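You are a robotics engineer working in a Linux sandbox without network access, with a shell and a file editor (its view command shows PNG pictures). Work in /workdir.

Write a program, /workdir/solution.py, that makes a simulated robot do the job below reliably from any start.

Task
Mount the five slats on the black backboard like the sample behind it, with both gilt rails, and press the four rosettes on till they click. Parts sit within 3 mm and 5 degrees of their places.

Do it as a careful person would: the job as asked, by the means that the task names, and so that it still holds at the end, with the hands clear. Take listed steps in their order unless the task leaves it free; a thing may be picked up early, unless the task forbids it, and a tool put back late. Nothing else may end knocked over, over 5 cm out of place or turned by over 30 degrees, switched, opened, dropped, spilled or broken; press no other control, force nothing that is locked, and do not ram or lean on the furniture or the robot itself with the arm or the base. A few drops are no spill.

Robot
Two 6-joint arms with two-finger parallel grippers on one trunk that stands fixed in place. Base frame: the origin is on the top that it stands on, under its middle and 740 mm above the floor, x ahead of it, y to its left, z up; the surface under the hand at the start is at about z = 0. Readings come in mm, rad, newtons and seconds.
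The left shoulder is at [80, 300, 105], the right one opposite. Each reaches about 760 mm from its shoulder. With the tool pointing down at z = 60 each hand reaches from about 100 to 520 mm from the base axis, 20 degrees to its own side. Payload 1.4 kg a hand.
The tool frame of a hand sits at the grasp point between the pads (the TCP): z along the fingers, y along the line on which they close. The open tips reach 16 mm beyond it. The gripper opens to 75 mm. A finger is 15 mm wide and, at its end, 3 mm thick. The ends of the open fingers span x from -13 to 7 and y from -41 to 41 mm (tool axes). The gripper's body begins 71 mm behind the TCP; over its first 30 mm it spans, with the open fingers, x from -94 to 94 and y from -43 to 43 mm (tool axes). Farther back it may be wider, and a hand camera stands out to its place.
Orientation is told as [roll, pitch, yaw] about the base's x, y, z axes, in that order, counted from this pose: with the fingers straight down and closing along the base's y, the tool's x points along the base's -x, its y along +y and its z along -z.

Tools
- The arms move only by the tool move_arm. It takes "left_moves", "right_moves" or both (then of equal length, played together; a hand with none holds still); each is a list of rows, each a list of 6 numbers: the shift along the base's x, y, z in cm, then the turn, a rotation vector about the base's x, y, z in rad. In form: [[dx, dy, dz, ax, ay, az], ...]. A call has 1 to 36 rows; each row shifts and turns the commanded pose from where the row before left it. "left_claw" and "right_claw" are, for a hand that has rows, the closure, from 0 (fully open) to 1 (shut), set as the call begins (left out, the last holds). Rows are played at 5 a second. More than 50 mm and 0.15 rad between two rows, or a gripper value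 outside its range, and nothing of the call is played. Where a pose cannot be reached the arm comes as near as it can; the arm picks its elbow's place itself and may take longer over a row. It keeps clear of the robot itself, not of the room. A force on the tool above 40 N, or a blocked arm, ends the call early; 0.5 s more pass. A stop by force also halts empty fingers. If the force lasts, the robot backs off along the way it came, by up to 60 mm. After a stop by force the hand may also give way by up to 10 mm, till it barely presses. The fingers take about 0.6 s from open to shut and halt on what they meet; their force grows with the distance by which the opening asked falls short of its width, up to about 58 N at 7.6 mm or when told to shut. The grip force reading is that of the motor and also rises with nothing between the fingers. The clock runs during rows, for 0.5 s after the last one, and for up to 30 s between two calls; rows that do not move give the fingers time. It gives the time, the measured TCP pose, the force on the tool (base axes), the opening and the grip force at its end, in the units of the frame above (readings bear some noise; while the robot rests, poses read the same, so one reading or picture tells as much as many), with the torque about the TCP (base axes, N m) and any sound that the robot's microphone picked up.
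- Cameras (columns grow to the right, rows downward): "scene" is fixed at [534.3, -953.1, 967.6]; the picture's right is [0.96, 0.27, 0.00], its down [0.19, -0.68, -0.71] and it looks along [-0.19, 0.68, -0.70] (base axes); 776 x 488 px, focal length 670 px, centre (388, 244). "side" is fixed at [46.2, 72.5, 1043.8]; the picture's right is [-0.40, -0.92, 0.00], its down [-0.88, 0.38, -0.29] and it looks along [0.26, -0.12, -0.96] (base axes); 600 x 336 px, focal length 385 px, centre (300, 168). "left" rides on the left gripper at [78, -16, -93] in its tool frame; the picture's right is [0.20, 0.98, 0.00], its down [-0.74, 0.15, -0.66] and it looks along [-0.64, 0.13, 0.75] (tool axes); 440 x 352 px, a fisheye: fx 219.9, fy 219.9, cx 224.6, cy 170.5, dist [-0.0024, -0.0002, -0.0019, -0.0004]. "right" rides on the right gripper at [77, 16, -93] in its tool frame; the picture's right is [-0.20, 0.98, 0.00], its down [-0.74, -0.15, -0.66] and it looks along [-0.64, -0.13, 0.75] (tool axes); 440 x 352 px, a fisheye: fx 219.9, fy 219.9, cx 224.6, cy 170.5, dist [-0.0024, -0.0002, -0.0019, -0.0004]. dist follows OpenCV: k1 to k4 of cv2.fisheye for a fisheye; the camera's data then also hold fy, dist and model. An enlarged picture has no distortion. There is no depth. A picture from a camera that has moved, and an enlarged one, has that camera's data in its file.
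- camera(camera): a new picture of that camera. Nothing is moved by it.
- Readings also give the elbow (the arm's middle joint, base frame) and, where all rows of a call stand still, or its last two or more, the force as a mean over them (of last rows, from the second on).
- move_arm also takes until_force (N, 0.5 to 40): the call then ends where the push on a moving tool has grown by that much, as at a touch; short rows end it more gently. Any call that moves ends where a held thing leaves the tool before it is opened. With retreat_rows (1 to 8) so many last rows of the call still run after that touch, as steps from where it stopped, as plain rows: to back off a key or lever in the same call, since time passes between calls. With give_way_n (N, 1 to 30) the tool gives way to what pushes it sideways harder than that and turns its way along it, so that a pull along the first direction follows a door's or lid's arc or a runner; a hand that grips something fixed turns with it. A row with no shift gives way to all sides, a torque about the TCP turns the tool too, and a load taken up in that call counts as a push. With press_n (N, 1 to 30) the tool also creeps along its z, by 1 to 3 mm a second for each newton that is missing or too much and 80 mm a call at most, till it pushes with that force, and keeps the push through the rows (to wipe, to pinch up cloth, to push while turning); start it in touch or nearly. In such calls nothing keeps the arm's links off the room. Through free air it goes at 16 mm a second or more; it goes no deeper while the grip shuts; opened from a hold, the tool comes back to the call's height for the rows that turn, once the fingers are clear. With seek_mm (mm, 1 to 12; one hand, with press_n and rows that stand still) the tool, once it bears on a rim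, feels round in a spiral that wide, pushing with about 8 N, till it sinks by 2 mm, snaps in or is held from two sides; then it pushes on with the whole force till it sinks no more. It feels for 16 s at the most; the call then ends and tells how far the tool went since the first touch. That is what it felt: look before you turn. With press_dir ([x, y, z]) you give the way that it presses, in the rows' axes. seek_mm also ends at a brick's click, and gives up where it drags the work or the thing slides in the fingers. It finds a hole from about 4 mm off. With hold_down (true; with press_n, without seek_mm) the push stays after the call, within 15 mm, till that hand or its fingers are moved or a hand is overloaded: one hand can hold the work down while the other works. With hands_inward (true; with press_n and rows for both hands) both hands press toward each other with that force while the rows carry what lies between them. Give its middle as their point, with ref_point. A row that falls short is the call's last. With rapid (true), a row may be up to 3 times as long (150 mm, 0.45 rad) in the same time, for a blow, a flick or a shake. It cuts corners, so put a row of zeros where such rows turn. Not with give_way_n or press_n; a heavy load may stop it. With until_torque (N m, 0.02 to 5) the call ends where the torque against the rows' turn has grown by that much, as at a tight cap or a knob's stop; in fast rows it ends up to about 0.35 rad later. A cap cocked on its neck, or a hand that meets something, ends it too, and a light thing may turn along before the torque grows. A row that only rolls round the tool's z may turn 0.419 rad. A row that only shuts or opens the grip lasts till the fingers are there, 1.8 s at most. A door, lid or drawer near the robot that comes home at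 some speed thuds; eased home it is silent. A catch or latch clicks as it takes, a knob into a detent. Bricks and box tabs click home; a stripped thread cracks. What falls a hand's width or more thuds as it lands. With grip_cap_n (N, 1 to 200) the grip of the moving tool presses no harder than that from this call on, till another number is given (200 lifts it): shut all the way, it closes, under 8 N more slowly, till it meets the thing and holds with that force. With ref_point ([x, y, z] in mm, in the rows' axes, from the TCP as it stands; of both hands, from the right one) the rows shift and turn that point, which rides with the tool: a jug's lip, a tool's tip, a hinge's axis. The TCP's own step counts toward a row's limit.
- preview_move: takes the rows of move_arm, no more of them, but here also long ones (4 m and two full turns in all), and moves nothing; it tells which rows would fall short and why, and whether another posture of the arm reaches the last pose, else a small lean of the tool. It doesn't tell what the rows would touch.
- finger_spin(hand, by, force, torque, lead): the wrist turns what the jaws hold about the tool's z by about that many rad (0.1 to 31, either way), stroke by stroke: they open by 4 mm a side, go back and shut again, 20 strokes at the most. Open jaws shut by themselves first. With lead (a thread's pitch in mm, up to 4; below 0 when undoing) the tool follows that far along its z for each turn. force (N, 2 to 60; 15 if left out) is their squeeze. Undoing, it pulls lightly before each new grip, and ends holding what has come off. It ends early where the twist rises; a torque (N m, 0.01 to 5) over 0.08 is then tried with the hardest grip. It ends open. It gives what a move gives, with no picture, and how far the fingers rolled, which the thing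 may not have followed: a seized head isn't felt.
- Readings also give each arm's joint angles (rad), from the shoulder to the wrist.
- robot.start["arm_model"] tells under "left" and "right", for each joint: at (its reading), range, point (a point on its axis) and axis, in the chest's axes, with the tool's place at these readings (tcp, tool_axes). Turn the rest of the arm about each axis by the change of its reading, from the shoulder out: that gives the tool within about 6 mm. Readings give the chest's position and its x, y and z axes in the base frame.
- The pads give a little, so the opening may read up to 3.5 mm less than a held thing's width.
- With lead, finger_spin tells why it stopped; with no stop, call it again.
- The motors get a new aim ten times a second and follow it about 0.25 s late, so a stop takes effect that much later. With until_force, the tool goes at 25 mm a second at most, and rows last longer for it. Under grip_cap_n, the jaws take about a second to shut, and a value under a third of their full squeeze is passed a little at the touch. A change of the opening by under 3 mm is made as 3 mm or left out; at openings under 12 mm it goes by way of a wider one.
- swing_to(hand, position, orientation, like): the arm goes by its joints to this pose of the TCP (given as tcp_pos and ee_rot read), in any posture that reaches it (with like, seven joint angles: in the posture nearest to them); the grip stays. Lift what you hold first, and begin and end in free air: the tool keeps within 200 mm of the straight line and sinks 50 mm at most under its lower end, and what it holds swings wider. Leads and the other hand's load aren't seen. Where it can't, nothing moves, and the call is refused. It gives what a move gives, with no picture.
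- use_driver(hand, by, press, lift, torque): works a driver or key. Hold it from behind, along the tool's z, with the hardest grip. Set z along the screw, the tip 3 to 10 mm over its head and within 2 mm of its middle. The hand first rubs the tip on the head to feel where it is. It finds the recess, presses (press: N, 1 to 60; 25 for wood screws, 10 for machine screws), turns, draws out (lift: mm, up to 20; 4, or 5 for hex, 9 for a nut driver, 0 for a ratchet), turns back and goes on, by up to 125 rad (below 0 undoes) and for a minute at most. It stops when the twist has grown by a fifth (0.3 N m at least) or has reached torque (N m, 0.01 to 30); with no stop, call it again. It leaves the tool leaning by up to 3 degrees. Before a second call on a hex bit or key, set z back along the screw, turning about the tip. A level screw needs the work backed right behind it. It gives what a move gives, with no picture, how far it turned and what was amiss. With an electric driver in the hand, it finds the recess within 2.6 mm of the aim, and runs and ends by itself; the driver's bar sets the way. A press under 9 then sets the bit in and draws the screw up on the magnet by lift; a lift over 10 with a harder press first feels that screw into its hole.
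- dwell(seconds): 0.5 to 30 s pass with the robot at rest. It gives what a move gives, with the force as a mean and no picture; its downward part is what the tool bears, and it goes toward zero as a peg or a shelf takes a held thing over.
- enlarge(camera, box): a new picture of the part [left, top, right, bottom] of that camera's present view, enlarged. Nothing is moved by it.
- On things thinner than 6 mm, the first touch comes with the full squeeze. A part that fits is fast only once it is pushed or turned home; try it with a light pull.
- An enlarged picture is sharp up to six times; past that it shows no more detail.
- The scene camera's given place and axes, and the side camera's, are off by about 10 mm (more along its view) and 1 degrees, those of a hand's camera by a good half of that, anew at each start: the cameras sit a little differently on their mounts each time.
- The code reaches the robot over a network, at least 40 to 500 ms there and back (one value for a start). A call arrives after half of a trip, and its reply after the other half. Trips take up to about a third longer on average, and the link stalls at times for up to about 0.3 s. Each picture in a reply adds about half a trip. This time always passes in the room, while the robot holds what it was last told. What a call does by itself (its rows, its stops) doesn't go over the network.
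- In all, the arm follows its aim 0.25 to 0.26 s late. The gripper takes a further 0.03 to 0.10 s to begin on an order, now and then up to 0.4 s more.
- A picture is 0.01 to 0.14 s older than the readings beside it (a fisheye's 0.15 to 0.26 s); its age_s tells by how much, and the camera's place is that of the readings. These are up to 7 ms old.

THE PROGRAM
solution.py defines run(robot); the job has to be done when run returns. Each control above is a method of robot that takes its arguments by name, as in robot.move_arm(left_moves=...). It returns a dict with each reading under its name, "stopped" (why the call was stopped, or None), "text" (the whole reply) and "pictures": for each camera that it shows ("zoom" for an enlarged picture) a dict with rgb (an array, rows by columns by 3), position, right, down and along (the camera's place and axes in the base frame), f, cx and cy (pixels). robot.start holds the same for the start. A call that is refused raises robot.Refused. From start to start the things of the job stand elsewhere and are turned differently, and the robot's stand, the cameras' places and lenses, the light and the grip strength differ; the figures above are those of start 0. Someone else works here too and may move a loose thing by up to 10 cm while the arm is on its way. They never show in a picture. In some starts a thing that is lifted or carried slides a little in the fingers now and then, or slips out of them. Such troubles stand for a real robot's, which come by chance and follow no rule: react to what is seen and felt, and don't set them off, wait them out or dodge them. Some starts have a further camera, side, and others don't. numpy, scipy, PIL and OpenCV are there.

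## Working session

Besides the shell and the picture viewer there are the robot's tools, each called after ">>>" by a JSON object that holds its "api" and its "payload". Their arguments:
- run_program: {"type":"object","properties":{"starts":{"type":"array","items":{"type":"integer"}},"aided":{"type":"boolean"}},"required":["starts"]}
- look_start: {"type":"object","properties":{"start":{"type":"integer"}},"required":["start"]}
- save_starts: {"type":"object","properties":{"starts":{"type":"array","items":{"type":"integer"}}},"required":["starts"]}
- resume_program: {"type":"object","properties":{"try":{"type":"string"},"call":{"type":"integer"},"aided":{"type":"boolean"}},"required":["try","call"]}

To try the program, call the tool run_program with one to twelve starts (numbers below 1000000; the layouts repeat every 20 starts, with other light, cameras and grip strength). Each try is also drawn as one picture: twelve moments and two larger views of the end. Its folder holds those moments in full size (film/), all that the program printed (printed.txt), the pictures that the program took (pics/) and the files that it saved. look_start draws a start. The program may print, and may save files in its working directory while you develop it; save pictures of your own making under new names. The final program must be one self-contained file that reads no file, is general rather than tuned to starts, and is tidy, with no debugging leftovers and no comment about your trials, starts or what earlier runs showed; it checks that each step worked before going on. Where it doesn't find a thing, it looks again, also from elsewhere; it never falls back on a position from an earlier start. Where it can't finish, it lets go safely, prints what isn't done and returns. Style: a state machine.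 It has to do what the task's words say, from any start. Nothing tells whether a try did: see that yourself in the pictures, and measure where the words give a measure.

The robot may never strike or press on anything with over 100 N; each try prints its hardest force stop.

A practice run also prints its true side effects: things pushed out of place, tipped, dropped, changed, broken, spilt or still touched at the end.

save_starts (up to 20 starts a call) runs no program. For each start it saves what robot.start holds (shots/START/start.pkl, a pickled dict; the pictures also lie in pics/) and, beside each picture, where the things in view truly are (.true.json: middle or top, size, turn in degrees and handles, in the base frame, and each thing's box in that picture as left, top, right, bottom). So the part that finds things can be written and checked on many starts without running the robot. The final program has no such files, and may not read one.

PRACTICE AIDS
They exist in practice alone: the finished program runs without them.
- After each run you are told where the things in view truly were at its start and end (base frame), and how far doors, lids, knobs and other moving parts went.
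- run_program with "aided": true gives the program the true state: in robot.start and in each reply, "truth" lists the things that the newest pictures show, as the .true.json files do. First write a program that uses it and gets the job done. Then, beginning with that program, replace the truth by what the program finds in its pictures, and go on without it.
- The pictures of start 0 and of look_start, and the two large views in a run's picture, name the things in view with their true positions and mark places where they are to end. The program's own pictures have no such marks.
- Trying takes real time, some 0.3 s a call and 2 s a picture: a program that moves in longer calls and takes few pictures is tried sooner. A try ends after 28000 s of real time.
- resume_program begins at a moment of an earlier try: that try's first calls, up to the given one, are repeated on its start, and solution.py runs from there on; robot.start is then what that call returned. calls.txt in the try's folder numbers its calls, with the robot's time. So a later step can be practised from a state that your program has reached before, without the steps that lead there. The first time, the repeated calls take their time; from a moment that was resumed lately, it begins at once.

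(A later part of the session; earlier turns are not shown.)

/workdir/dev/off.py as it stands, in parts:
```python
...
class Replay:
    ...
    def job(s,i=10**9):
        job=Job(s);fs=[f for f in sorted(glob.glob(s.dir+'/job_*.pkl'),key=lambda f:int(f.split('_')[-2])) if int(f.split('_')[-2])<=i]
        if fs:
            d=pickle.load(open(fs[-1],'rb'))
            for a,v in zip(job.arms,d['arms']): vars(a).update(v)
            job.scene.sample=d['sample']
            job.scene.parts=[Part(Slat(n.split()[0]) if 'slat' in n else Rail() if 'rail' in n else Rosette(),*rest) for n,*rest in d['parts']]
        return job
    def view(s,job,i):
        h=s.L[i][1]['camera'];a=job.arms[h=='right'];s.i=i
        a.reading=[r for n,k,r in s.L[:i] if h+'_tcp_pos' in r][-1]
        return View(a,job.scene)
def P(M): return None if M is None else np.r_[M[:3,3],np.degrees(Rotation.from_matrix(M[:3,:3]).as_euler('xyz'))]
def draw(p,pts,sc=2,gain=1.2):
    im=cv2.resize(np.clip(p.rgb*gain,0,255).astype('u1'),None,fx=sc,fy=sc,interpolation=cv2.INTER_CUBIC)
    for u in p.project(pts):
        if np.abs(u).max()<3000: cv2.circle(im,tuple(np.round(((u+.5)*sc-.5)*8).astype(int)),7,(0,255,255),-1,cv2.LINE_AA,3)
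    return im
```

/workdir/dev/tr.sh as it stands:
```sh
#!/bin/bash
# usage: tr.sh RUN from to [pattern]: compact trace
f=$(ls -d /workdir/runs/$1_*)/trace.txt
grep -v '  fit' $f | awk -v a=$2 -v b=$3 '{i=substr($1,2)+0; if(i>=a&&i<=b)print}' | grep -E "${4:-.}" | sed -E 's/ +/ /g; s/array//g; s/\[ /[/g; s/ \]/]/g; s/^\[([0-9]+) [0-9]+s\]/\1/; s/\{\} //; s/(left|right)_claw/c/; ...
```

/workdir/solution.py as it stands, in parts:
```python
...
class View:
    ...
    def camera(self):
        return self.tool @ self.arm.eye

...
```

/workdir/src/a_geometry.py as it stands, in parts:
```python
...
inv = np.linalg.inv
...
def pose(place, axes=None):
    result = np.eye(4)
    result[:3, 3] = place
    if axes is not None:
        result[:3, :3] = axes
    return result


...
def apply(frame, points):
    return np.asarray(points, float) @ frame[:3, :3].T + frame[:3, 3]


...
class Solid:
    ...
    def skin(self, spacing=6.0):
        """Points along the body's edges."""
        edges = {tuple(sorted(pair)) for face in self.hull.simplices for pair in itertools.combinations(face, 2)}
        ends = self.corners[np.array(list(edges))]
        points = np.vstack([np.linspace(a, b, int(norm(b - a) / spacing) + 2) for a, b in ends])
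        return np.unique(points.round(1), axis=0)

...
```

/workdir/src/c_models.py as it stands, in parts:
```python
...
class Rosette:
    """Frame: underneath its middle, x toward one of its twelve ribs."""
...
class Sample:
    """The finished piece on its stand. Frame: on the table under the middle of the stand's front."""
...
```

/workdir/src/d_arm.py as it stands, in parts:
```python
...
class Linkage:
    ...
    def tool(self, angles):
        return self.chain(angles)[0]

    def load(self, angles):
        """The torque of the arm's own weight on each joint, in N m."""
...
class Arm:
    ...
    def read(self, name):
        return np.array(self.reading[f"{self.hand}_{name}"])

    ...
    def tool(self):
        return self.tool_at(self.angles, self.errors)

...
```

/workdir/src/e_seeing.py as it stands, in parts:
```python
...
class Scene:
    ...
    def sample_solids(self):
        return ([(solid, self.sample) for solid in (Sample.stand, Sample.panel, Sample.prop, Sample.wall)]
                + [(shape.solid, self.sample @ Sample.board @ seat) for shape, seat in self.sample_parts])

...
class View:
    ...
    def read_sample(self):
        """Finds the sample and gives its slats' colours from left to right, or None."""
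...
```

View /workdir/runs/014_start17/film.png

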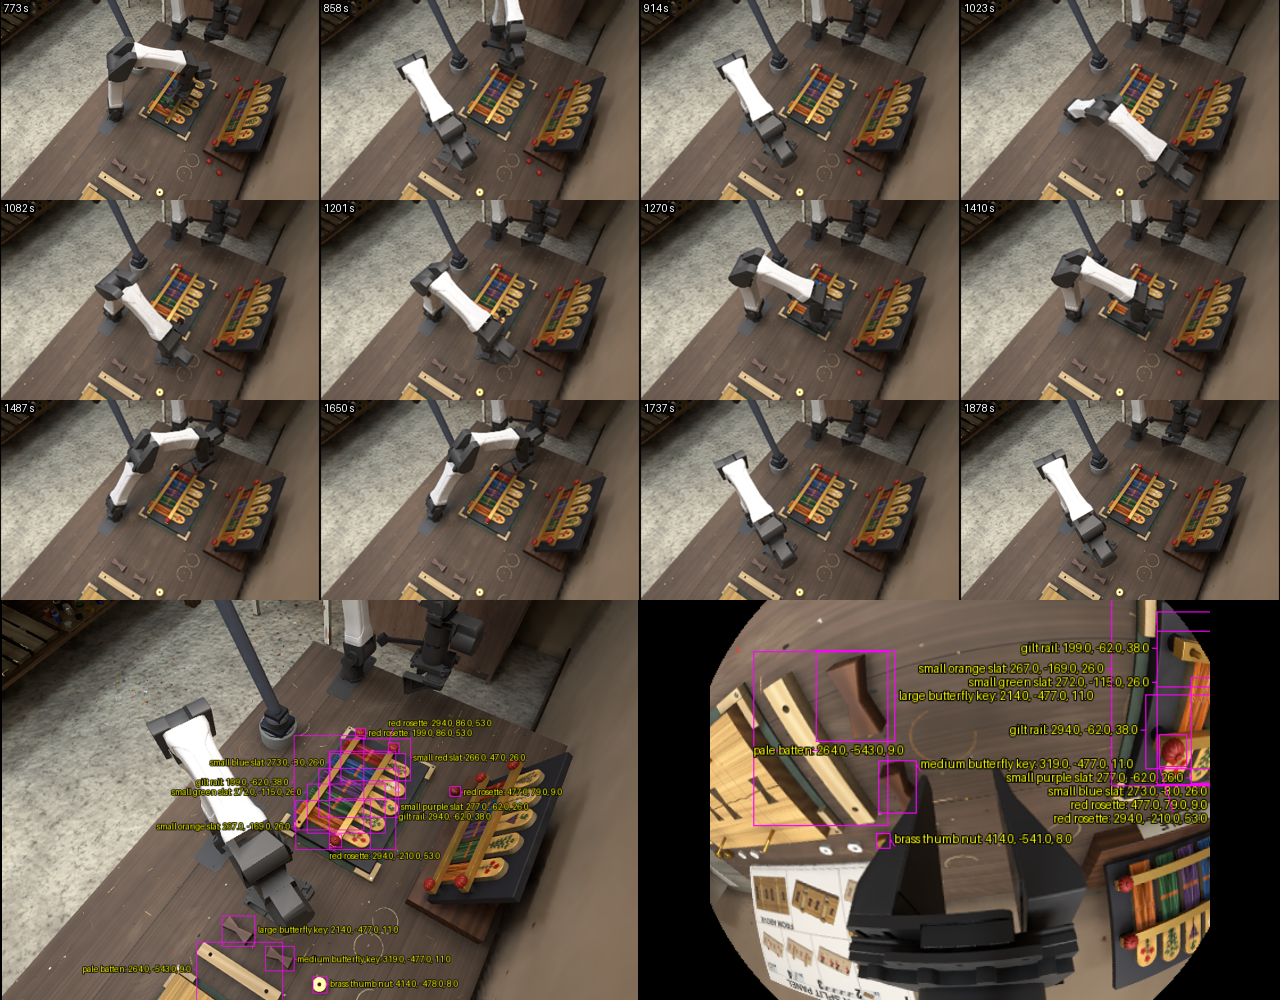

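```bash
cd /workdir && W=200 dev/tr.sh 014 17 68
```

```text
17 mv l 2 [198.4, 89.7, 85.3] w 22.5 F [-0.1, 0.0, -0.4] 
17 ALIGN rosette
19 measure rosette [-51.0 147.7 67.4 -0.3 0.9 -100.0] d [-0.4 -0.0 0.0 -0.2 0.6 -10.1] paint 95 sup [87, 88, 92]
19 register True 78 [-0.4 -0.2 -0.2] [0.1 -0.1 0.0]
19 misses [-3.9 -0.4 9.6]
20 mv l 20 [202.8, 89.9, 75.5] w 22.5 F [-0.3, 0.1, -0.4] 
22 measure rosette [-47.0 148. 57.3 0.1 -3.2 -73.6] d [0.2 0.1 -0.0 0.1 -3.3 16.5] paint 94 sup [82, 89, 88]
22 register True 79 [0.3 -0.3 0.3] [0.1 -0.1 0.1]
22 misses [0.8 -0.2 0.1]
23 mv l 20 [202.7, 89.8, 76.1] w 22.5 F [-0.3, 0.1, -0.2] 
25 measure rosette [-47.0 147.9 57.7 -0.1 -2.1 -74.4] d [0.0 0.1 -0.1 0.2 -1.8 15.6] paint 95 sup [75, 91, 89]
25 register True 81 [0.1 -0.4 0.1] [0.0 -0.1 0.0]
25 misses [0.6 -0.4 0.3]
25 LOWER rosette
26 mv l 24 [202.3, 89.6, 63.9] w 22.5 F [0.1, 0.5, 1.6] 
28 measure rosette [-47.3 148.7 45.1 -0.7 2.3 -102.1] d [-0.1 -0.0 0.0 -1.0 2.3 -12.1] paint 95 sup [65, 87, 89]
28 register True 80 [-0.1 -0.1 0.8] [0.0 -0.0 0.2]
28 misses [-0.0 0.6 1.9]
28 PRESS rosette
29 mv l 10 {'press_n': 18, 'press_dir': [0, 0, -1]} [202.9, 88.9, 61.3] w 22.5 F [2.2, 0.4, 14.8] heard: snap
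29 RELEASE rosette
30 mv l 5 [202.8, 89.1, 61.8] w 22.2 F [1.1, 2.4, 7.4] 
31 mv l 5 [202.5, 89.1, 62.1] w 22.2 F [-0.0, 1.7, 5.4] heard: pop
32 mv l 5 [202.2, 89.4, 62.3] w 22.2 F [-1.2, 3.2, 0.8] heard: snap
33 mv l 3 {'c': 0.5} [202.2, 90.9, 62.9] w 32.2 F [0.2, 2.0, 2.0] 
34 mv l 5 [201.6, 88.7, 84.0] w 32.2 F [-0.3, 0.7, -1.3] 
35 register True 82 [0.9 -0.3 1.3] [0.1 -0.0 0.0]
36 measure rosette [-47.0 148.9 45.1 0.0 0.0 -74.1] d [-0.9 0.4 1.1 0.0 0.0 15.8] paint 98 sup [72, 87, 85]
36 note rosette SEATED
36 CHOOSE rosette
36 plan rosette ('right', 'pick', ([217.5, 153. , 16.6]), ([0., 37., 0.]), 'to', ([110., -235., 0., 0., 0., 0.]), ([0., 37., 0.]), False, 11.6)
36 APPROACH rosette
37 mv l 9 [248.9, 274.8, 102.8] w 32.2 F [0.4, -0.7, -0.1] 
38 mv r 25 {'c': 0.5} [453.9, 87.9, 55.2] w 35.0 F [-1.6, -1.7, 0.0] 
40 measure rosette None d None paint None sup [16, 17, 18, 29, 23, 35]
40 SEARCH rosette
41 mv r 7 [386.9, 89.8, 87.7] w 35.0 F [2.6, 4.2, 1.0] 
42 mv r 20 [248.2, -400.0, 105.9] w 35.0 F [-2.0, 1.3, -1.3] 
43 mv l 14 {'c': 0.0} [369.9, 48.8, 101.0] w 75.0 F [-2.2, 2.1, -1.0] 
44 find rosette [222. 138. 0. 0. 0. 0.] likeness=81
44 CHOOSE rosette
44 plan rosette ('right', 'pick', ([214.5, 138. , 16.6]), ([0., 37., 0.]), 'to', ([110., -235., 0., 0., 0., 0.]), ([0., 37., 0.]), False, 10.7)
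44 APPROACH rosette
45 mv l 11 [249.9, 274.6, 99.8] w 75.0 F [1.9, -1.0, 0.7] 
46 mv r 24 {'c': 0.5} [450.1, 73.9, 54.0] w 35.0 F [-2.2, -2.7, -0.0] 
48 measure rosette [232.0 138.8 -3.1 0.1 -0.1 -1.5] d [10.0 0.8 -3.1 0.1 -0.1 -1.5] paint 99 sup [84, 84, 85]
48 note rosette loose
48 CHOOSE rosette
48 plan rosette None
48 SEARCH rosette
49 mv r 7 [384.7, 74.8, 85.7] w 35.0 F [3.0, 4.2, 0.8] 
50 mv r 19 [249.2, -400.3, 106.4] w 35.0 F [-1.7, 1.0, -1.2] 
51 mv l 14 {'c': 0.0} [368.2, 54.1, 103.9] w 75.0 F [-2.4, 2.2, -1.2] 
52 find rosette [222. 138. 0. 0. 0. 0.] likeness=81
52 CHOOSE rosette
52 plan rosette ('right', 'pick', ([214.5, 138. , 16.6]), ([0., 37., 0.]), 'to', ([110., -235., 0., 0., 0., 0.]), ([0., 37., 0.]), False, 10.7)
52 APPROACH rosette
53 mv l 11 [251.1, 271.7, 100.1] w 75.0 F [2.6, -1.2, 1.0] 
54 mv r 24 {'c': 0.5} [452.7, 73.0, 55.9] w 35.0 F [-0.2, -0.2, 0.6] 
56 measure rosette [231.7 138.6 -2.7 0.0 -0.2 2.3] d [9.7 0.6 -2.7 0.0 -0.2 2.3] paint 96 sup [83, 81, 82]
56 note rosette loose
56 CHOOSE rosette
56 plan rosette None
56 SEARCH rosette
57 mv r 7 [385.2, 74.9, 85.4] w 35.0 F [1.9, 2.5, -0.0] 
58 mv r 19 [247.1, -400.6, 106.4] w 35.0 F [-2.0, 1.1, -1.7] 
59 mv l 14 {'c': 0.0} [367.3, 52.3, 101.1] w 75.0 F [-3.1, 2.8, -1.2] 
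60 find rosette [222. 138. 0. 0. 0. 0.] likeness=80
60 CHOOSE rosette
60 plan rosette ('right', 'pick', ([275.5 , -206.1, 18.5]), ([-60., -0., 0.]), 'to', ([47.5, -148. , 44. , 0. , 0. , 60.]), ([0., -0., 0.]), True, 7.1)
60 APPROACH rosette
61 mv l 11 [249.2, 273.0, 100.1] w 75.0 F [1.8, -0.3, 0.5] 
62 mv r 20 {'c': 0.5} [522.1, -269.8, 52.1] w 35.0 F [-4.4, -0.2, -0.9] 
64 measure rosette [286.2 -206.8 -9.5 -0.6 -1.9 -35.1] d [10.2 0.1 -9.5 -0.6 -1.9 -35.1] paint 99 sup [25, 20, 24, 55, 56, 57]
64 note rosette loose
64 CHOOSE rosette
64 plan rosette ('right', 'pick', ([283.9, -213.5, 7.2]), ([76.1, 35.6, -1.9]), 'to', ([110., -235., 0., 0., 0., -75.]), ([-0., 37., -0.]), False, 5.0)
64 APPROACH rosette
65 mv r 9 [378.8, -268.6, 83.1] w 35.0 F [3.8, 0.1, 1.1] 
66 mv r 35 {'c': 0.5} [531.0, -288.5, 42.1] w 35.0 F [-0.4, -0.3, 0.7] 
68 measure rosette [284.6 -201.1 -1.7 -1.2 0.2 -5.7] d [-1.3 5.4 7.9 0.2 1.6 -5.7] paint 95 sup [32, 45, 47, 83, 82, 85]
68 note rosette loose
68 GRASP rosette
```

```bash
cd /workdir && W=200 dev/tr.sh 014 96 132
```

```text
96 mv r 3 {'c': 1.0} [357.6, -298.1, 15.1] w 22.8 F [1.1, -0.6, 1.6] 
96 CARRY rosette
97 mv r 6 [358.7, -298.3, 79.9] w 22.8 F [0.3, 0.0, -1.8] 
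98 mv r 36 [294.7, -211.1, 90.0] w 22.8 F [0.0, 0.1, -0.1] 
98 ALIGN rosette
100 measure rosette [46.9 -147.7 72.0 -0.6 0.2 -6.3] d [0.3 -0.1 -0.1 -0.5 -0.1 -6.2] paint 89 sup [93, 67, 97]
100 register True 75 [1.8 0.0 0.3] [0.3 0.4 -0.0]
100 misses [1.0 0.3 14.9]
101 mv r 20 [293.4, -209.9, 75.8] w 22.8 F [0.3, 0.0, -0.0] 
103 measure rosette [45.9 -147.1 57.9 -0.8 -0.5 -6.5] d [0.0 0.0 -0.1 -0.6 0.0 -6.6] paint 91 sup [93, 67, 94]
103 register True 75 [0.8 0.4 0.2] [0.3 0.3 -0.0]
103 misses [-0.8 1.3 0.6]
104 mv r 20 [294.2, -211.6, 74.8] w 22.8 F [-0.6, -0.1, 0.1] 
106 measure rosette [46.8 -148.5 57.0 -0.1 -0.1 -6.3] d [-0.0 0.0 0. 0.0 0.1 -6.6] paint 90 sup [92, 73, 94]
106 register True 75 [0.7 0.6 0.1] [0.2 0.3 -0.1]
106 misses [0.0 0.2 -0.2]
106 LOWER rosette
107 mv r 24 [293.7, -211.7, 69.1] w 22.8 F [-0.8, -0.7, 5.6] 
109 measure rosette [46.6 -148.8 51.6 0.1 -0.9 -6.4] d [-0.0 0. 0.1 0.0 -0.1 -6.5] paint 89 sup [87, 66, 93]
109 register True 75 [0.4 0.1 0.7] [0.2 0.3 -0.2]
109 misses [-0.4 -0.6 8.3]
110 mv r 7 [295.1, -211.5, 75.5] w 22.8 F [-1.4, -0.8, -1.3] 
110 ALIGN rosette
112 measure rosette [47.5 -148.4 57.2 1.5 -0.5 -4.8] d [0.1 0.0 -0.3 1.5 0.2 -4.9] paint 88 sup [97, 69, 95]
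112 register True 77 [1.5 0.3 0.5] [0.3 0.2 -0.2]
112 misses [1.5 0.0 0.2]
113 mv r 20 [293.6, -211.2, 75.5] w 22.8 F [0.7, -0.0, 0.3] 
115 measure rosette [45.7 -148.4 57.5 -1.3 -0.0 -6.4] d [-0.1 -0.0 0.2 -0.9 -0.3 -6.4] paint 90 sup [94, 63, 95]
115 register True 75 [1.2 0.3 0.2] [0.3 0.2 -0.1]
115 misses [-0.5 -0.0 0.3]
115 LOWER rosette
116 mv r 24 [293.4, -212.1, 69.4] w 22.8 F [1.4, -0.0, 6.8] 
118 measure rosette [46.2 -149.1 51.6 0.0 -1.2 -5.7] d [-0.0 0.0 0.1 0.1 -0.4 -6.1] paint 88 sup [91, 72, 93]
118 register True 76 [0.4 -0.1 0.8] [0.2 0.3 -0.2]
118 misses [-0.9 -1.1 8.4]
119 mv r 7 [293.0, -211.4, 74.3] w 22.8 F [-1.6, -1.3, -1.0] 
119 ALIGN rosette
121 measure rosette [45.6 -148.3 56.2 -1.3 -0.7 -6.1] d [0.1 -0.0 -0.1 -0.4 -0.0 -6.7] paint 89 sup [95, 64, 96]
121 register True 76 [1.4 0.0 0.2] [0.3 0.2 -0.3]
121 misses [-0.4 -0.2 -0.9]
121 LOWER rosette
122 mv r 24 [293.7, -212.1, 69.4] w 22.8 F [1.9, -0.7, 5.9] 
124 measure rosette [45.8 -149.4 51.2 -0.7 -0.4 -7.0] d [0.0 -0.0 -0.1 -0.3 -0.1 -6.9] paint 90 sup [90, 50, 93]
124 register True 76 [0.7 -0.2 0.8] [0.2 0.3 -0.3]
124 misses [-0.9 -1.6 8.1]
125 mv r 7 [293.6, -211.0, 73.9] w 22.8 F [0.9, -0.1, -0.9] 
125 ALIGN rosette
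127 measure rosette [46.1 -148.4 55.6 -1.8 -1.0 -6.8] d [0.1 0. -0.0 -0.1 -0.3 -7.1] paint 89 sup [93, 65, 96]
127 register True 76 [1.5 0.2 0.3] [0.3 0.2 -0.3]
127 misses [0.0 -0.1 -1.5]
127 LOWER rosette
128 mv r 24 [293.2, -212.8, 69.3] w 22.8 F [0.5, -0.1, 5.0] 
130 measure rosette [45.7 -149.8 51.6 0.8 -0.9 -5.4] d [-0.0 0.1 0.0 1.3 -0.1 -5.6] paint 88 sup [96, 75, 94]
130 register True 77 [0.7 -0.0 0.3] [0.2 0.3 -0.1]
130 misses [-1.1 -1.7 7.9]
131 mv r 7 [294.1, -211.4, 73.4] w 22.8 F [-0.3, -0.5, -1.2] 
131 CARRY rosette
132 mv r 5 [293.5, -211.5, 87.4] w 22.8 F [-0.2, -0.5, -1.3] 
```

```bash
cd /workdir && cat > tmp/t.py <<'E'
exec(open('dev/off.py').read())
R=Replay('014')
for i in (29,30,31,32,33): print(i,R.L[i][1], [l for l in R.L[i][2]['text'].split('\n') if not l.startswith(('right','chest'))],'\n')
j=R.job(48); print(P(j.scene.sample))
E
python tmp/t.py; W=200 dev/tr.sh 014 0 500 'heard|misses.*|LOWER' | awk '/LOWER/{p=1;print prev;next} p{print;p=0} {prev=$0} /heard/{print}' | tail -60
```

```text
29 {'left_moves': [[0.0, 0.0, 0.0, 0.0, 0.0, 0.0], [0.0, 0.0, 0.0, 0.0, 0.0, 0.0], [0.0, 0.0, 0.0, 0.0, 0.0, 0.0], [0.0, 0.0, 0.0, 0.0, 0.0, 0.0], [0.0, 0.0, 0.0, 0.0, 0.0, 0.0], [0.0, 0.0, 0.0, 0.0, 0.0, 0.0], [0.0, 0.0, 0.0, 0.0, 0.0, 0.0], [0.0, 0.0, 0.0, 0.0, 0.0, 0.0], [0.0, 0.0, 0.0, 0.0, 0.0, 0.0], [0.0, 0.0, 0.0, 0.0, 0.0, 0.0]], 'press_n': 18, 'press_dir': [0, 0, -1]} ['time_s: 848.6', 'left_tcp_pos: [202.9, 88.9, 61.3]', 'left_ee_rot: [0.056, 0.063, -0.012]', 'left_ft_force: [3.5, 1.1, 18.2]', 'left_mean force: [2.2, 0.4, 14.81]', 'left_ft_torque: [-0.46, 0.05, 0.1]', 'left_width: 22.5', 'left_grip_force: 60.1', 'left_joint angles: [0.843, 0.15, 0.0, 1.936, 1.14, 1.562, 0.829]', 'left_elbow: [99.0, 256.1, 366.0]', "left joints allow a turn about the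 tool's z of: [3.142, -1.222]", 'heard: snap'] 

30 {'left_moves': [[0.0, 0.0, 0.364, 0.0, 0.0, 0.0], [0.0, 0.0, 0.364, 0.0, 0.0, 0.0], [0.0, 0.0, 0.364, 0.0, 0.0, 0.0], [0.0, 0.0, 0.0, 0.0, 0.0, 0.0], [0.0, 0.0, 0.0, 0.0, 0.0, 0.0]]} ['time_s: 850.6', 'left_tcp_pos: [202.8, 89.1, 61.8]', 'left_ee_rot: [0.051, 0.061, -0.012]', 'left_ft_force: [0.4, 2.6, 7.9]', 'left_mean force: [1.18, 2.42, 7.49]', 'left_ft_torque: [-0.47, 0.01, 0.01]', 'left_width: 22.2', 'left_grip_force: 59.9', 'left_joint angles: [0.843, 0.143, 0.0, 1.939, 1.138, 1.56, 0.829]', 'left_elbow: [98.0, 257.2, 365.9]', "left joints allow a turn about the tool's z of: [3.142, -1.222]"] 

31 {'left_moves': [[0.0, 0.0, 0.15800000000000003, 0.0, 0.0, 0.0], [0.0, 0.0, 0.15800000000000003, 0.0, 0.0, 0.0], [0.0, 0.0, 0.15800000000000003, 0.0, 0.0, 0.0], [0.0, 0.0, 0.0, 0.0, 0.0, 0.0], [0.0, 0.0, 0.0, 0.0, 0.0, 0.0]]} ['time_s: 852.6', 'left_tcp_pos: [202.5, 89.1, 62.1]', 'left_ee_rot: [0.058, 0.066, -0.012]', 'left_ft_force: [1.4, 2.1, 6.6]', 'left_mean force: [-0.07, 1.72, 5.45]', 'left_ft_torque: [-0.09, -0.04, -0.01]', 'left_width: 22.2', 'left_grip_force: 60.1', 'left_joint angles: [0.841, 0.15, 0.0, 1.93, 1.147, 1.56, 0.827]', 'left_elbow: [100.0, 256.2, 366.2]', "left joints allow a turn about the tool's z of: [3.142, -1.222]", 'heard: pop'] 

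32 {'left_moves': [[0.0, 0.0, 0.13199999999999998, 0.0, 0.0, 0.0], [0.0, 0.0, 0.13199999999999998, 0.0, 0.0, 0.0], [0.0, 0.0, 0.13199999999999998, 0.0, 0.0, 0.0], [0.0, 0.0, 0.0, 0.0, 0.0, 0.0], [0.0, 0.0, 0.0, 0.0, 0.0, 0.0]]} ['time_s: 854.5', 'left_tcp_pos: [202.2, 89.4, 62.3]', 'left_ee_rot: [0.059, 0.066, -0.012]', 'left_ft_force: [-0.8, 2.6, 2.3]', 'left_mean force: [-1.22, 3.22, 0.85]', 'left_ft_torque: [-0.27, -0.06, -0.03]', 'left_width: 22.2', 'left_grip_force: 60.3', 'left_joint angles: [0.843, 0.15, 0.0, 1.93, 1.148, 1.56, 0.827]', 'left_elbow: [100.0, 256.2, 366.2]', "left joints allow a turn about the tool's z of: [3.142, -1.222]", 'heard: snap'] 

33 {'left_moves': [[0.0, 0.0, 0.0, 0.0, 0.0, 0.0], [0.0, 0.0, 0.0, 0.0, 0.0, 0.0], [0.0, 0.0, 0.0, 0.0, 0.0, 0.0]], 'left_claw': 0.5733333333333333} ['time_s: 856.3', 'left_tcp_pos: [202.2, 90.9, 62.9]', 'left_ee_rot: [0.066, 0.063, -0.014]', 'left_ft_force: [-0.6, 2.0, 2.0]', 'left_mean force: [0.23, 2.02, 2.09]', 'left_ft_torque: [0.01, 0.04, -0.01]', 'left_width: 32.2', 'left_grip_force: 0.0', 'left_joint angles: [0.845, 0.148, 0.0, 1.93, 1.155, 1.569, 0.827]', 'left_elbow: [98.9, 255.9, 366.0]', "left joints allow a turn about the tool's z of: [3.142, -1.222]"] 

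[236.54   2.01   0.     0.     0.    -0.28]
25 misses [0.6 -0.4 0.3]
28 misses [-0.0 0.6 1.9]
29 mv l 10 {'press_n': 18, 'press_dir': [0, 0, -1]} [202.9, 88.9, 61.3] w 22.5 F [2.2, 0.4, 14.8] heard: snap
31 mv l 5 [202.5, 89.1, 62.1] w 22.2 F [-0.0, 1.7, 5.4] heard: pop
32 mv l 5 [202.2, 89.4, 62.3] w 22.2 F [-1.2, 3.2, 0.8] heard: snap
80 misses [0.0 0.6 -0.3]
100 misses [1.0 0.3 14.9]
106 misses [0.0 0.2 -0.2]
109 misses [-0.4 -0.6 8.3]
115 misses [-0.5 -0.0 0.3]
118 misses [-0.9 -1.1 8.4]
121 misses [-0.4 -0.2 -0.9]
124 misses [-0.9 -1.6 8.1]
127 misses [0.0 -0.1 -1.5]
130 misses [-1.1 -1.7 7.9]
139 misses [-0.5 0.0 -0.9]
159 misses [2.9 2.1 15.9]
165 misses [0.5 -0.8 0.5]
168 misses [-0.1 -0.0 8.1]
174 misses [0.0 0.3 -0.4]
177 misses [0.8 -1.9 7.8]
180 misses [0.0 0.2 0.2]
183 misses [-0.8 -0.2 8.3]
186 misses [-0.1 0.5 -1.1]
189 misses [0.2 -1.1 8.0]
197 misses [-0.0 -0.6 -0.3]
214 misses [2.1 1.0 14.0]
220 misses [-0.2 -0.3 -0.2]
223 misses [-0.0 -0.4 8.1]
226 misses [0.3 -0.3 -2.2]
229 misses [-0.9 -0.9 8.1]
238 misses [-0.7 0.1 -1.7]
241 misses [1.3 0.1 1.5]
242 mv r 10 {'press_n': 18, 'press_dir': [0, 0, -1]} [296.6, -211.2, 59.7] w 22.5 F [2.3, 0.0, 14.7] heard: snap
266 misses [0.4 0.0 -0.2]
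269 misses [-0.1 -0.0 8.4]
281 misses [0.3 0.5 -0.0]
284 misses [0.2 0.9 8.3]
299 misses [0.7 -0.3 0.0]
302 misses [0.5 0.6 8.1]
305 misses [0.7 0.0 -1.0]
308 misses [0.1 -0.1 8.3]
317 misses [-1.3 -0.9 0.8]
337 misses [0.3 0.0 15.2]
352 misses [0.4 0.2 1.7]
355 misses [1.7 1.1 0.6]
356 mv r 10 {'press_n': 18, 'press_dir': [0, 0, -1]} [295.8, 84.4, 64.3] w 22.8 F [1.0, 0.9, 12.7] heard: snap
```

```bash
cd /workdir && cat > tmp/t.py <<'E'
exec(open('dev/off.py').read())
R=Replay('014')
j=R.job(48)
ims=[]
for i in (39,47,63,67):
    v=R.view(j,i); p=v.pictures[0]
    pts=np.vstack([apply(fr,s.skin(5)) for s,fr in j.scene.sample_solids()[:1]]+[apply(pose(q),Rosette.solid.skin(3)) for q in ([231.5,141,0],[286.5,-203,0])])
    ims.append(draw(p,apply(inv(v.camera),pts),sc=1.6,gain=1.5))
cv2.imwrite('tmp/a.png',np.vstack([np.hstack(ims[:2]),np.hstack(ims[2:])])[...,::-1])
E
python tmp/t.py; grep -h sample runs/*/trace.txt; ls shots/17; python -c "
import json,glob
for f in glob.glob('shots/17/**/*scene*.true.json',recursive=True)[:1]:
    d=json.load(open(f)); 
    for t in (d if isinstance(d,list) else d.get('things',d)): print(t)
" | cut -c1-220
```

```text
[20 65s]     sample ['red', 'blue', 'purple', 'green', 'orange'] [236.54   2.01   0.     0.     0.    -0.28]
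pics
start.pkl
{'name': 'small red slat', 'centre': [231.0, -394.0, 6.0], 'size': [40.0, 186.0, 12.0], 'yaw': -70.0, 'tilt': 0, 'foot_top_z': [0.0, 12.0], 'box': [270, 347, 375, 388]}
{'name': 'small blue slat', 'centre': [196.0, 143.0, 6.0], 'size': [40.0, 197.0, 12.0], 'yaw': -88.0, 'tilt': 0, 'foot_top_z': [0.0, 12.0], 'box': [404, 132, 488, 179]}
{'name': 'small purple slat', 'centre': [308.0, -286.0, 6.0], 'size': [40.0, 206.0, 12.0], 'yaw': -85.0, 'tilt': 0, 'foot_top_z': [0.0, 12.0], 'box': [337, 306, 431, 365]}
{'name': 'small green slat', 'centre': [232.0, 307.0, 6.0], 'size': [40.0, 197.0, 12.0], 'yaw': -86.0, 'tilt': 0, 'foot_top_z': [0.0, 12.0], 'box': [450, 94, 534, 135]}
{'name': 'small orange slat', 'centre': [284.0, 206.0, 6.0], 'size': [40.0, 186.0, 12.0], 'yaw': -92.0, 'tilt': 0, 'foot_top_z': [0.0, 12.0], 'box': [454, 129, 533, 176]}
{'name': 'gilt rail', 'centre': [429.0, 104.0, 6.0], 'size': [320.0, 16.0, 12.0], 'yaw': -88.0, 'tilt': 0, 'foot_top_z': [0.0, 12.0], 'box': [503, 158, 566, 277]}
{'name': 'gilt rail', 'centre': [449.0, -257.0, 6.0], 'size': [320.0, 16.0, 12.0], 'yaw': -86.0, 'tilt': 0, 'foot_top_z': [0.0, 12.0], 'box': [425, 374, 466, 453]}
{'name': 'red rosette', 'centre': [477.0, 79.0, 9.0], 'size': [24.0, 24.0, 17.0], 'yaw': -27.0, 'tilt': 0, 'foot_top_z': [0.0, 17.0], 'box': [546, 227, 559, 239]}
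{'name': 'red rosette', 'centre': [484.0, 199.0, 9.0], 'size': [24.0, 24.0, 17.0], 'yaw': 80.0, 'tilt': 0, 'foot_top_z': [0.0, 17.0], 'box': [571, 187, 584, 199]}
{'name': 'red rosette', 'centre': [532.0, -265.0, 9.0], 'size': [24.0, 24.0, 17.0], 'yaw': -66.0, 'tilt': 0, 'foot_top_z': [0.0, 17.0], 'box': [500, 385, 516, 401]}
{'name': 'red rosette', 'centre': [588.0, -286.0, 9.0], 'size': [24.0, 24.0, 17.0], 'yaw': 97.0, 'tilt': 0, 'foot_top_z': [0.0, 17.0], 'box': [525, 413, 541, 429]}
{'name': 'brass thumb nut', 'centre': [414.0, -478.0, 8.0], 'size': [28.0, 28.0, 16.0], 'yaw': 90.0, 'tilt': 0, 'foot_top_z': [0.0, 16.0], 'box': [379, 459, 396, 479]}
{'name': 'medium butterfly key', 'centre': [319.0, -477.0, 11.0], 'size': [24.0, 53.0, 22.0], 'yaw': -86.0, 'tilt': 0, 'foot_top_z': [0.0, 22.0], 'box': [321, 422, 356, 452]}
{'name': 'brass thumb nut', 'centre': [414.0, -541.0, 8.0], 'size': [28.0, 28.0, 16.0], 'yaw': 90.0, 'tilt': 0, 'foot_top_z': [0.0, 16.0]}
{'name': 'large butterfly key', 'centre': [214.0, -477.0, 11.0], 'size': [27.0, 64.0, 22.0], 'yaw': -95.0, 'tilt': 0, 'foot_top_z': [0.0, 22.0], 'box': [268, 385, 308, 422]}
{'name': 'black backboard', 'centre': [279.0, -62.0, 29.0], 'size': [330.0, 230.0, 49.0], 'yaw': -90.0, 'tilt': 0, 'foot_top_z': [4.0, 53.0], 'box': [344, 159, 522, 330]}
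```

View /workdir/tmp/a.png

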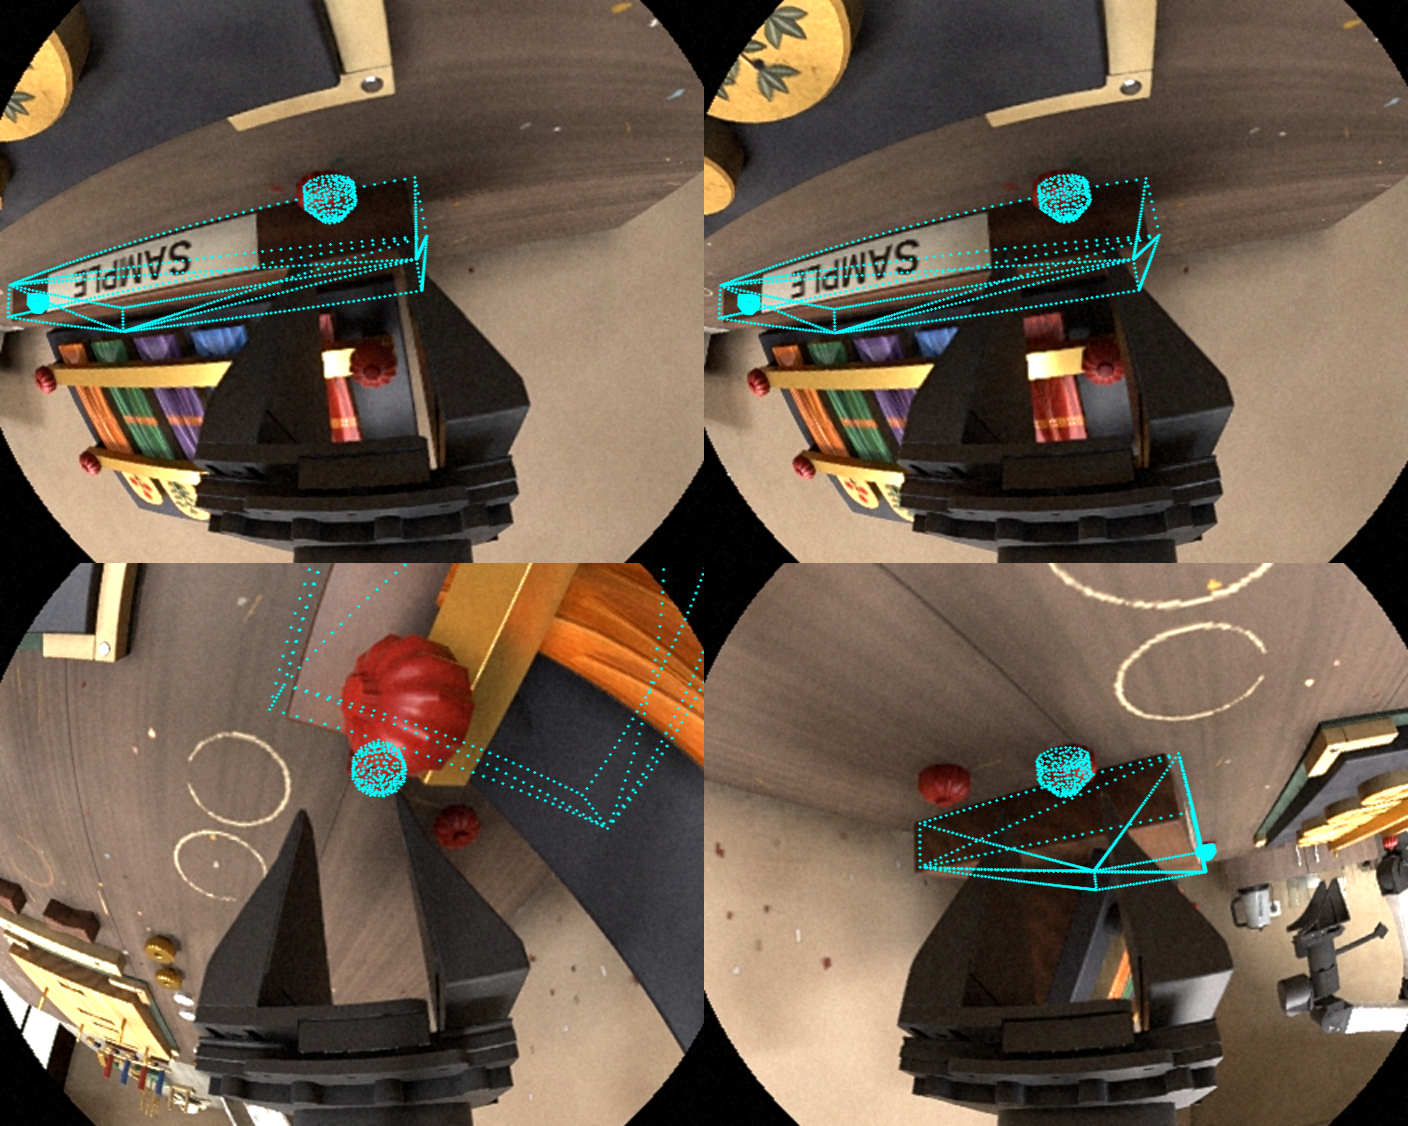

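```bash
cd /workdir && cat > tmp/t.py <<'E'
exec(open('dev/off.py').read())
R=Replay('006')
j=R.job()
print(P(j.scene.sample))
ims=[]
for i,(n,k,r) in enumerate(R.L[:24]):
    if n=='camera' and i>17:
        v=R.view(j,i); j.scene.sample=Sample.behind_board; j.scene.parts=[]
        print(i,v.tool[:3,3],v.read_sample(),P(j.scene.sample))
        p=v.pictures[0]
        pts=np.vstack([apply(fr,s.skin(5)) for s,fr in j.scene.sample_solids()[:2]+j.scene.sample_solids()[4:]])
        ims.append(draw(p,apply(inv(v.camera),pts),sc=2.5,gain=1.3))
cv2.imwrite('tmp/a.png',ims[0][...,::-1])
E
python tmp/t.py; grep -n -i "sample" tmp/plan.py | head
```

```text
[243.   0.   0.   0.   0.   0.]
18 [318.85  76.14  92.69] None [243.   0.   0.   0.   0.   0.]
15:    job.scene.sample=pose([stand,0,0])
```

View /workdir/tmp/a.png

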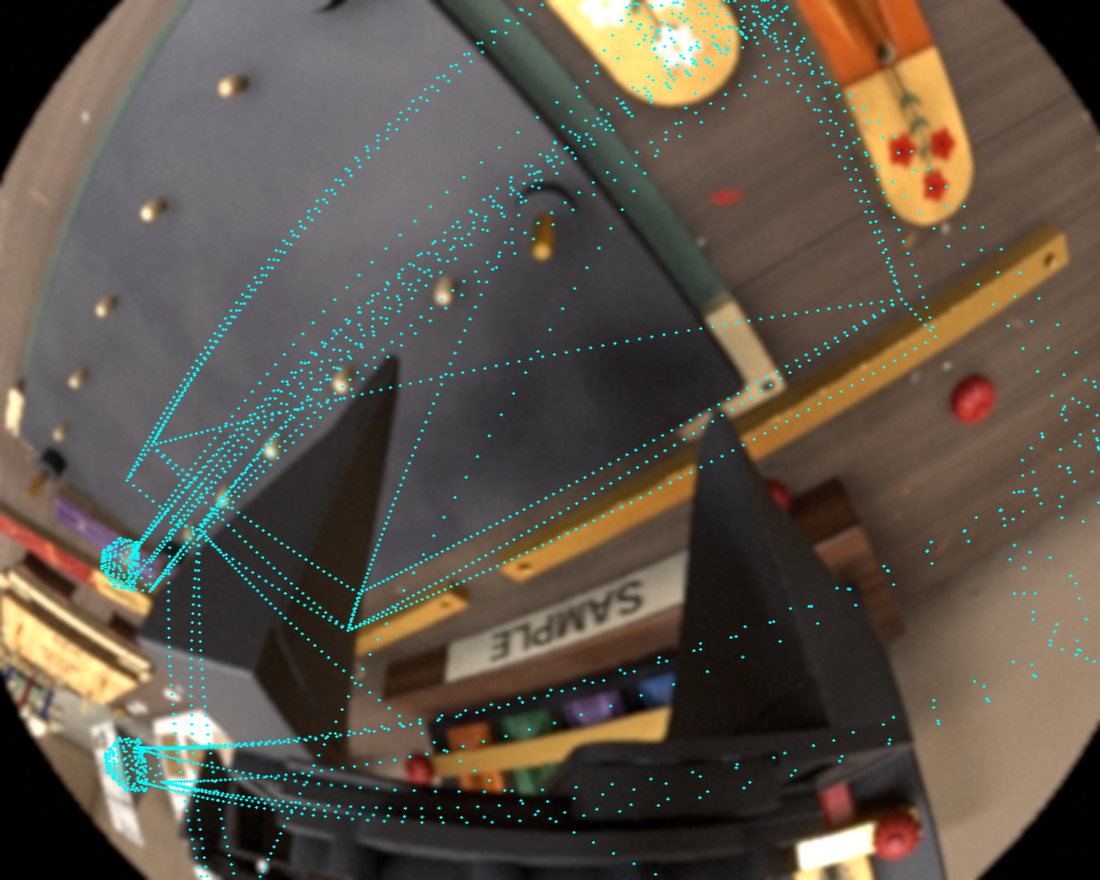

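```bash
cd /workdir && cat > tmp/t.py <<'E'
exec(open('dev/off.py').read())
R=Replay('007')
j=R.job(60)
print(P(j.scene.sample))
ims=[]
for i,(n,k,r) in enumerate(R.L[:21]):
    if n=='camera' and i>18:
        v=R.view(j,i); j.scene.sample=Sample.behind_board; j.scene.parts=[]
        print(i,v.tool[:3,3],v.read_sample(),P(j.scene.sample))
        p=v.pictures[0]
        pts=np.vstack([apply(fr,s.skin(5)) for s,fr in j.scene.sample_solids()[:2]+j.scene.sample_solids()[4:]])
        ims.append(draw(p,apply(inv(v.camera),pts),sc=2.5,gain=1.3))
cv2.imwrite('tmp/a.png',ims[0][...,::-1])
E
python tmp/t.py; cat tmp/plan.py
```

```text
[236.54   2.01   0.     0.     0.    -0.28]
20 [ 70.2   51.12 190.2 ] ['red', 'blue', 'purple', 'green', 'orange'] [241.74   2.01   0.     0.     0.    -0.29]
exec(open('dev/off.py').read())
import json
def layout(s):
    T={}
    for f in glob.glob(f'shots/{s}/pics/*.true.json'):
        for t in json.load(open(f))['things']: T[(t['name'],tuple(t['centre']))]=t
    return list(T.values())
def make(s,stand=243):
    st=pickle.load(open(f'shots/{s}/start.pkl','rb'));job=Job(types.SimpleNamespace(start=st));T=layout(s)
    g=lambda n:[t['centre'] for t in T if n in t['name']]
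    y=(g('blue slat')[0][1]+g('purple slat')[0][1])/2
    b=([t for t in T if 'backboard' in t['name']]+[dict(centre=[279 if min(c[0] for c in g('rail'))<460 else 329,min([-62,-12,37,88],key=lambda v:abs(v-y-4))],yaw=-90)])[0]
    W=flat_pose(*b['centre'][:2],0,np.radians(b['yaw']+90))@pose([-33.5,0,0])
    for a in job.arms: a.base=inv(W)
    job.scene.sample=pose([stand,0,0])
    rng=np.random.default_rng(s);order=list(rng.permutation(list(Slat.lengths)))
    def fr(t,dx=0): return inv(W)@flat_pose(*t['centre'][:2],0,np.radians(t['yaw']+90))@pose([dx,0,0])
    slats=[]
    for c,seat in zip(order,Backboard.slat_seats()):
        t=[t for t in T if c+' slat' in t['name']][0];slats.append(Part(Slat(c),[seat],fr(t,72.5-Slat.lengths[c]/2)))
    job.scene.parts=sorted(slats,key=lambda p:-abs(p.seats[0][1,3]))+[Part(Rail(),Backboard.rail_seats(),fr(t)@flat_pose(0,0,0,np.pi/2)) for t in T if 'rail' in t['name']]+[Part(Rosette(),Backboard.rosette_seats(),fr(t)) for t in T if 'rosette' in t['name']]
    return job,b,[t['name'] for t in T]
if __name__=='__main__':
  for s in map(int,sys.argv[1:]):
    job,b,names=make(s);out=[];t0=time.time()
    for p in job.scene.parts:
        for k in range(4):
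            t=Planner(job.arms,job.scene,p).next_transfer()
            if t is None: out.append(f'{p.shape.name[:4]} NONE at {P(p.pose)[:2].round()}');p.pose=None;break
            a=np.degrees(tool_angles(p.pose@t.grasp.pose))
            out.append(f'{p.shape.name[:4]}{"" if t.seat is not None else "~"} {t.arm.hand[0]}{t.cost:.0f}'+(f'[{p.pose[0,3]:.0f},{p.pose[1,3]:.0f} y{a[0]:.0f} l{a[1]:.0f}]' if t.cost>8 else ''))
            p.pose=t.target
            if t.seat is not None: p.seat=t.seat;break
    print(s,b['centre'][:2],b['yaw'],'; '.join(out),f'{time.time()-t0:.0f}s',flush=True)
```

View /workdir/tmp/a.png

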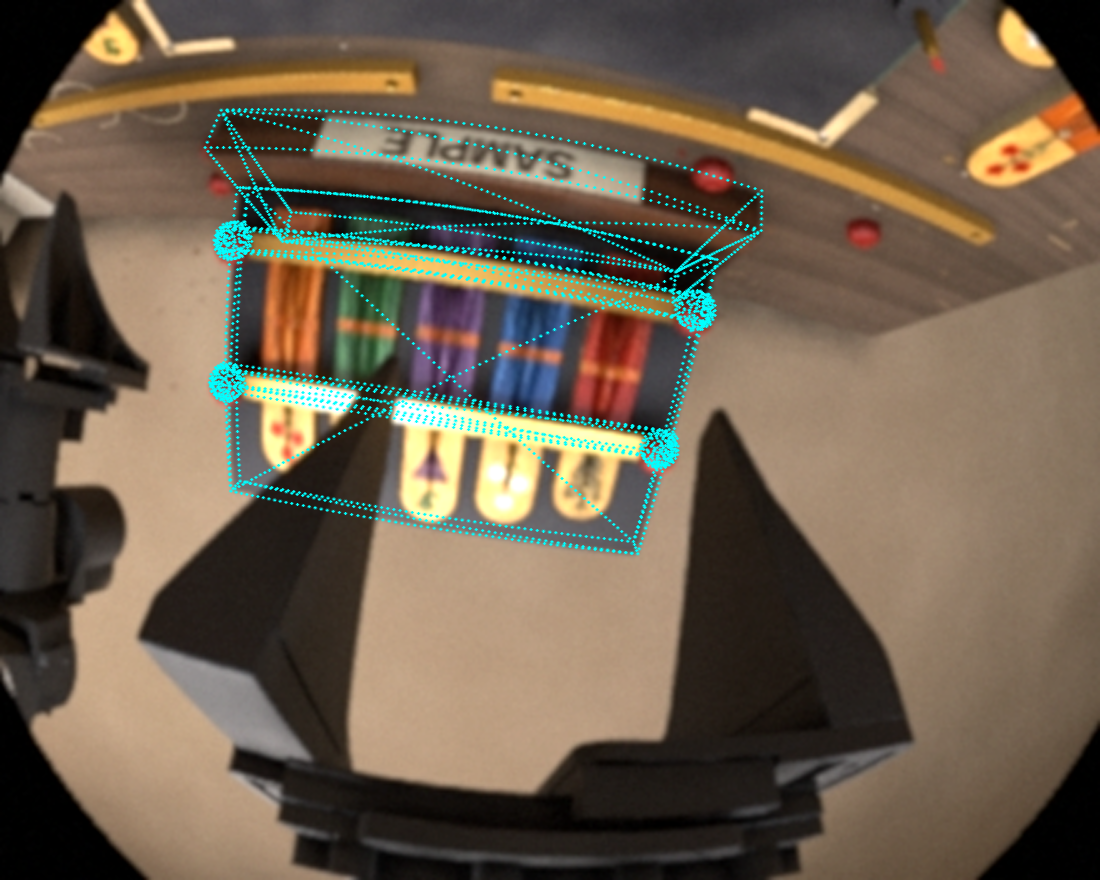

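```bash
cd /workdir && cat > tmp/x1.py <<'E'
def run(robot):
    S=[[0]*6]
    def mv(rows,**k):
        r=robot.move_arm(right_moves=rows,**k)
        print(k,[l for l in r['text'].split('\n') if not l.startswith(('left','chest','right_joint','right_elbow','right joints'))]);return r
    mv(S*5,press_n=10,press_dir=[0,0,-1],seek_mm=4)
    robot.camera(camera='right')
    mv(S*3)
    mv(S*3,right_claw=0.57)
    mv(S*3)
    robot.camera(camera='right')
E
cp tmp/x1.py solution.py
```

```text
(no output)
```

>>> {"api": "resume_program", "payload": {"try": "runs/014_start17", "call": 423}}

```text
start 17: the program ran to its end; ended at 1129 s after 6 calls; force stops 0; side effects: sp rail1 is still touched; picture: runs/015_start17/film.png
truly, at the start (base frame, mm): small red slat middle [231.0, -394.0, 6.0], turned -70.0 degrees; small blue slat middle [196.0, 143.0, 6.0], turned -88.0 degrees; small purple slat middle [308.0, -286.0, 6.0], turned -85.0 degrees; small green slat middle [232.0, 307.0, 6.0], turned -86.0 degrees; small orange slat middle [284.0, 206.0, 6.0], turned -92.0 degrees; gilt rail middle [429.0, 104.0, 6.0], turned -88.0 degrees; gilt rail middle [449.0, -257.0, 6.0], turned -86.0 degrees; red rosette middle [477.0, 79.0, 9.0], turned -27.0 degrees; red rosette middle [484.0, 199.0, 9.0], turned 80.0 degrees; red rosette middle [532.0, -265.0, 9.0], turned -66.0 degrees; red rosette middle [588.0, -286.0, 9.0], turned 97.0 degrees; brass thumb nut middle [414.0, -478.0, 8.0], turned 90.0 degrees; medium butterfly key middle [319.0, -477.0, 11.0], turned -86.0 degrees; brass thumb nut middle [414.0, -541.0, 8.0], turned 90.0 degrees; large butterfly key middle [214.0, -477.0, 11.0], turned -95.0 degrees; black backboard middle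 [279.0, -62.0, 29.0], turned -90.0 degrees
truly, at the end (base frame, mm): small red slat middle [266.0, 46.0, 26.0], turned -90.0 degrees; small blue slat middle [273.0, -9.0, 26.0], turned -90.0 degrees; small purple slat middle [277.0, -63.0, 26.0], turned -90.0 degrees; small green slat middle [272.0, -116.0, 26.0], turned -90.0 degrees; small orange slat middle [267.0, -170.0, 26.0], turned -90.0 degrees; gilt rail middle [199.0, -63.0, 38.0], turned -90.0 degrees; gilt rail middle [294.0, -63.0, 38.0], turned -90.0 degrees; red rosette middle [477.0, 79.0, 9.0], turned -27.0 degrees; red rosette middle [199.0, 86.0, 53.0], turned -14.0 degrees; red rosette middle [294.0, -210.0, 53.0], turned -66.0 degrees; red rosette middle [588.0, -286.0, 9.0], turned 97.0 degrees; black backboard middle [279.0, -62.0, 29.0], turned -90.0 degrees; medium butterfly key middle [319.0, -477.0, 11.0], turned -86.0 degrees; large butterfly key middle [214.0, -477.0, 11.0], turned -95.0 degrees; brass thumb nut middle [414.0, -478.0, 8.0], turned 90.0 degrees; pale batten middle [264.0, -543.0, 9.0], turned -89.0 degrees
{'press_n': 10, 'press_dir': [0, 0, -1], 'seek_mm': 4} ['time_s: 1122.7', 'right_tcp_pos: [295.7, -211.3, 61.1]', 'right_ee_rot: [0.011, 0.007, 0.007]', 'right_ft_force: [3.1, 1.1, -0.9]', 'right_mean force: [0.89, -0.28, 7.52]', 'right_ft_torque: [-0.11, 0.11, 0.01]', 'right_width: 22.8', 'right_grip_force: 59.6', 'the right tool went since the first touch: [0.2, -0.1, -1.0]', 'heard: snap', 'stopped in row 5 (right hand): it sank and bears again, or is held from two sides; the commanded pose is now the measured one']
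{} ['time_s: 1125.0', 'right_tcp_pos: [295.8, -211.1, 60.9]', 'right_ee_rot: [0.012, 0.007, 0.007]', 'right_ft_force: [3.0, 0.5, 1.7]', 'right_mean force: [2.14, 0.65, 1.39]', 'right_ft_torque: [-0.11, 0.1, 0.04]', 'right_width: 22.8', 'right_grip_force: 59.6']
{'right_claw': 0.57} ['time_s: 1126.7', 'right_tcp_pos: [295.2, -211.0, 60.5]', 'right_ee_rot: [0.012, 0.003, 0.009]', 'right_ft_force: [-0.2, 0.3, 0.6]', 'right_mean force: [0.25, -0.3, 0.07]', 'right_ft_torque: [0.02, -0.01, 0.0]', 'right_width: 32.8', 'right_grip_force: 0.1']
{} ['time_s: 1128.3', 'right_tcp_pos: [295.2, -211.0, 60.6]', 'right_ee_rot: [0.012, 0.003, 0.009]', 'right_ft_force: [-0.1, -1.0, 0.3]', 'right_mean force: [0.02, -0.37, 0.26]', 'right_ft_torque: [-0.01, -0.02, -0.01]', 'right_width: 32.8', 'right_grip_force: 0.1']
```

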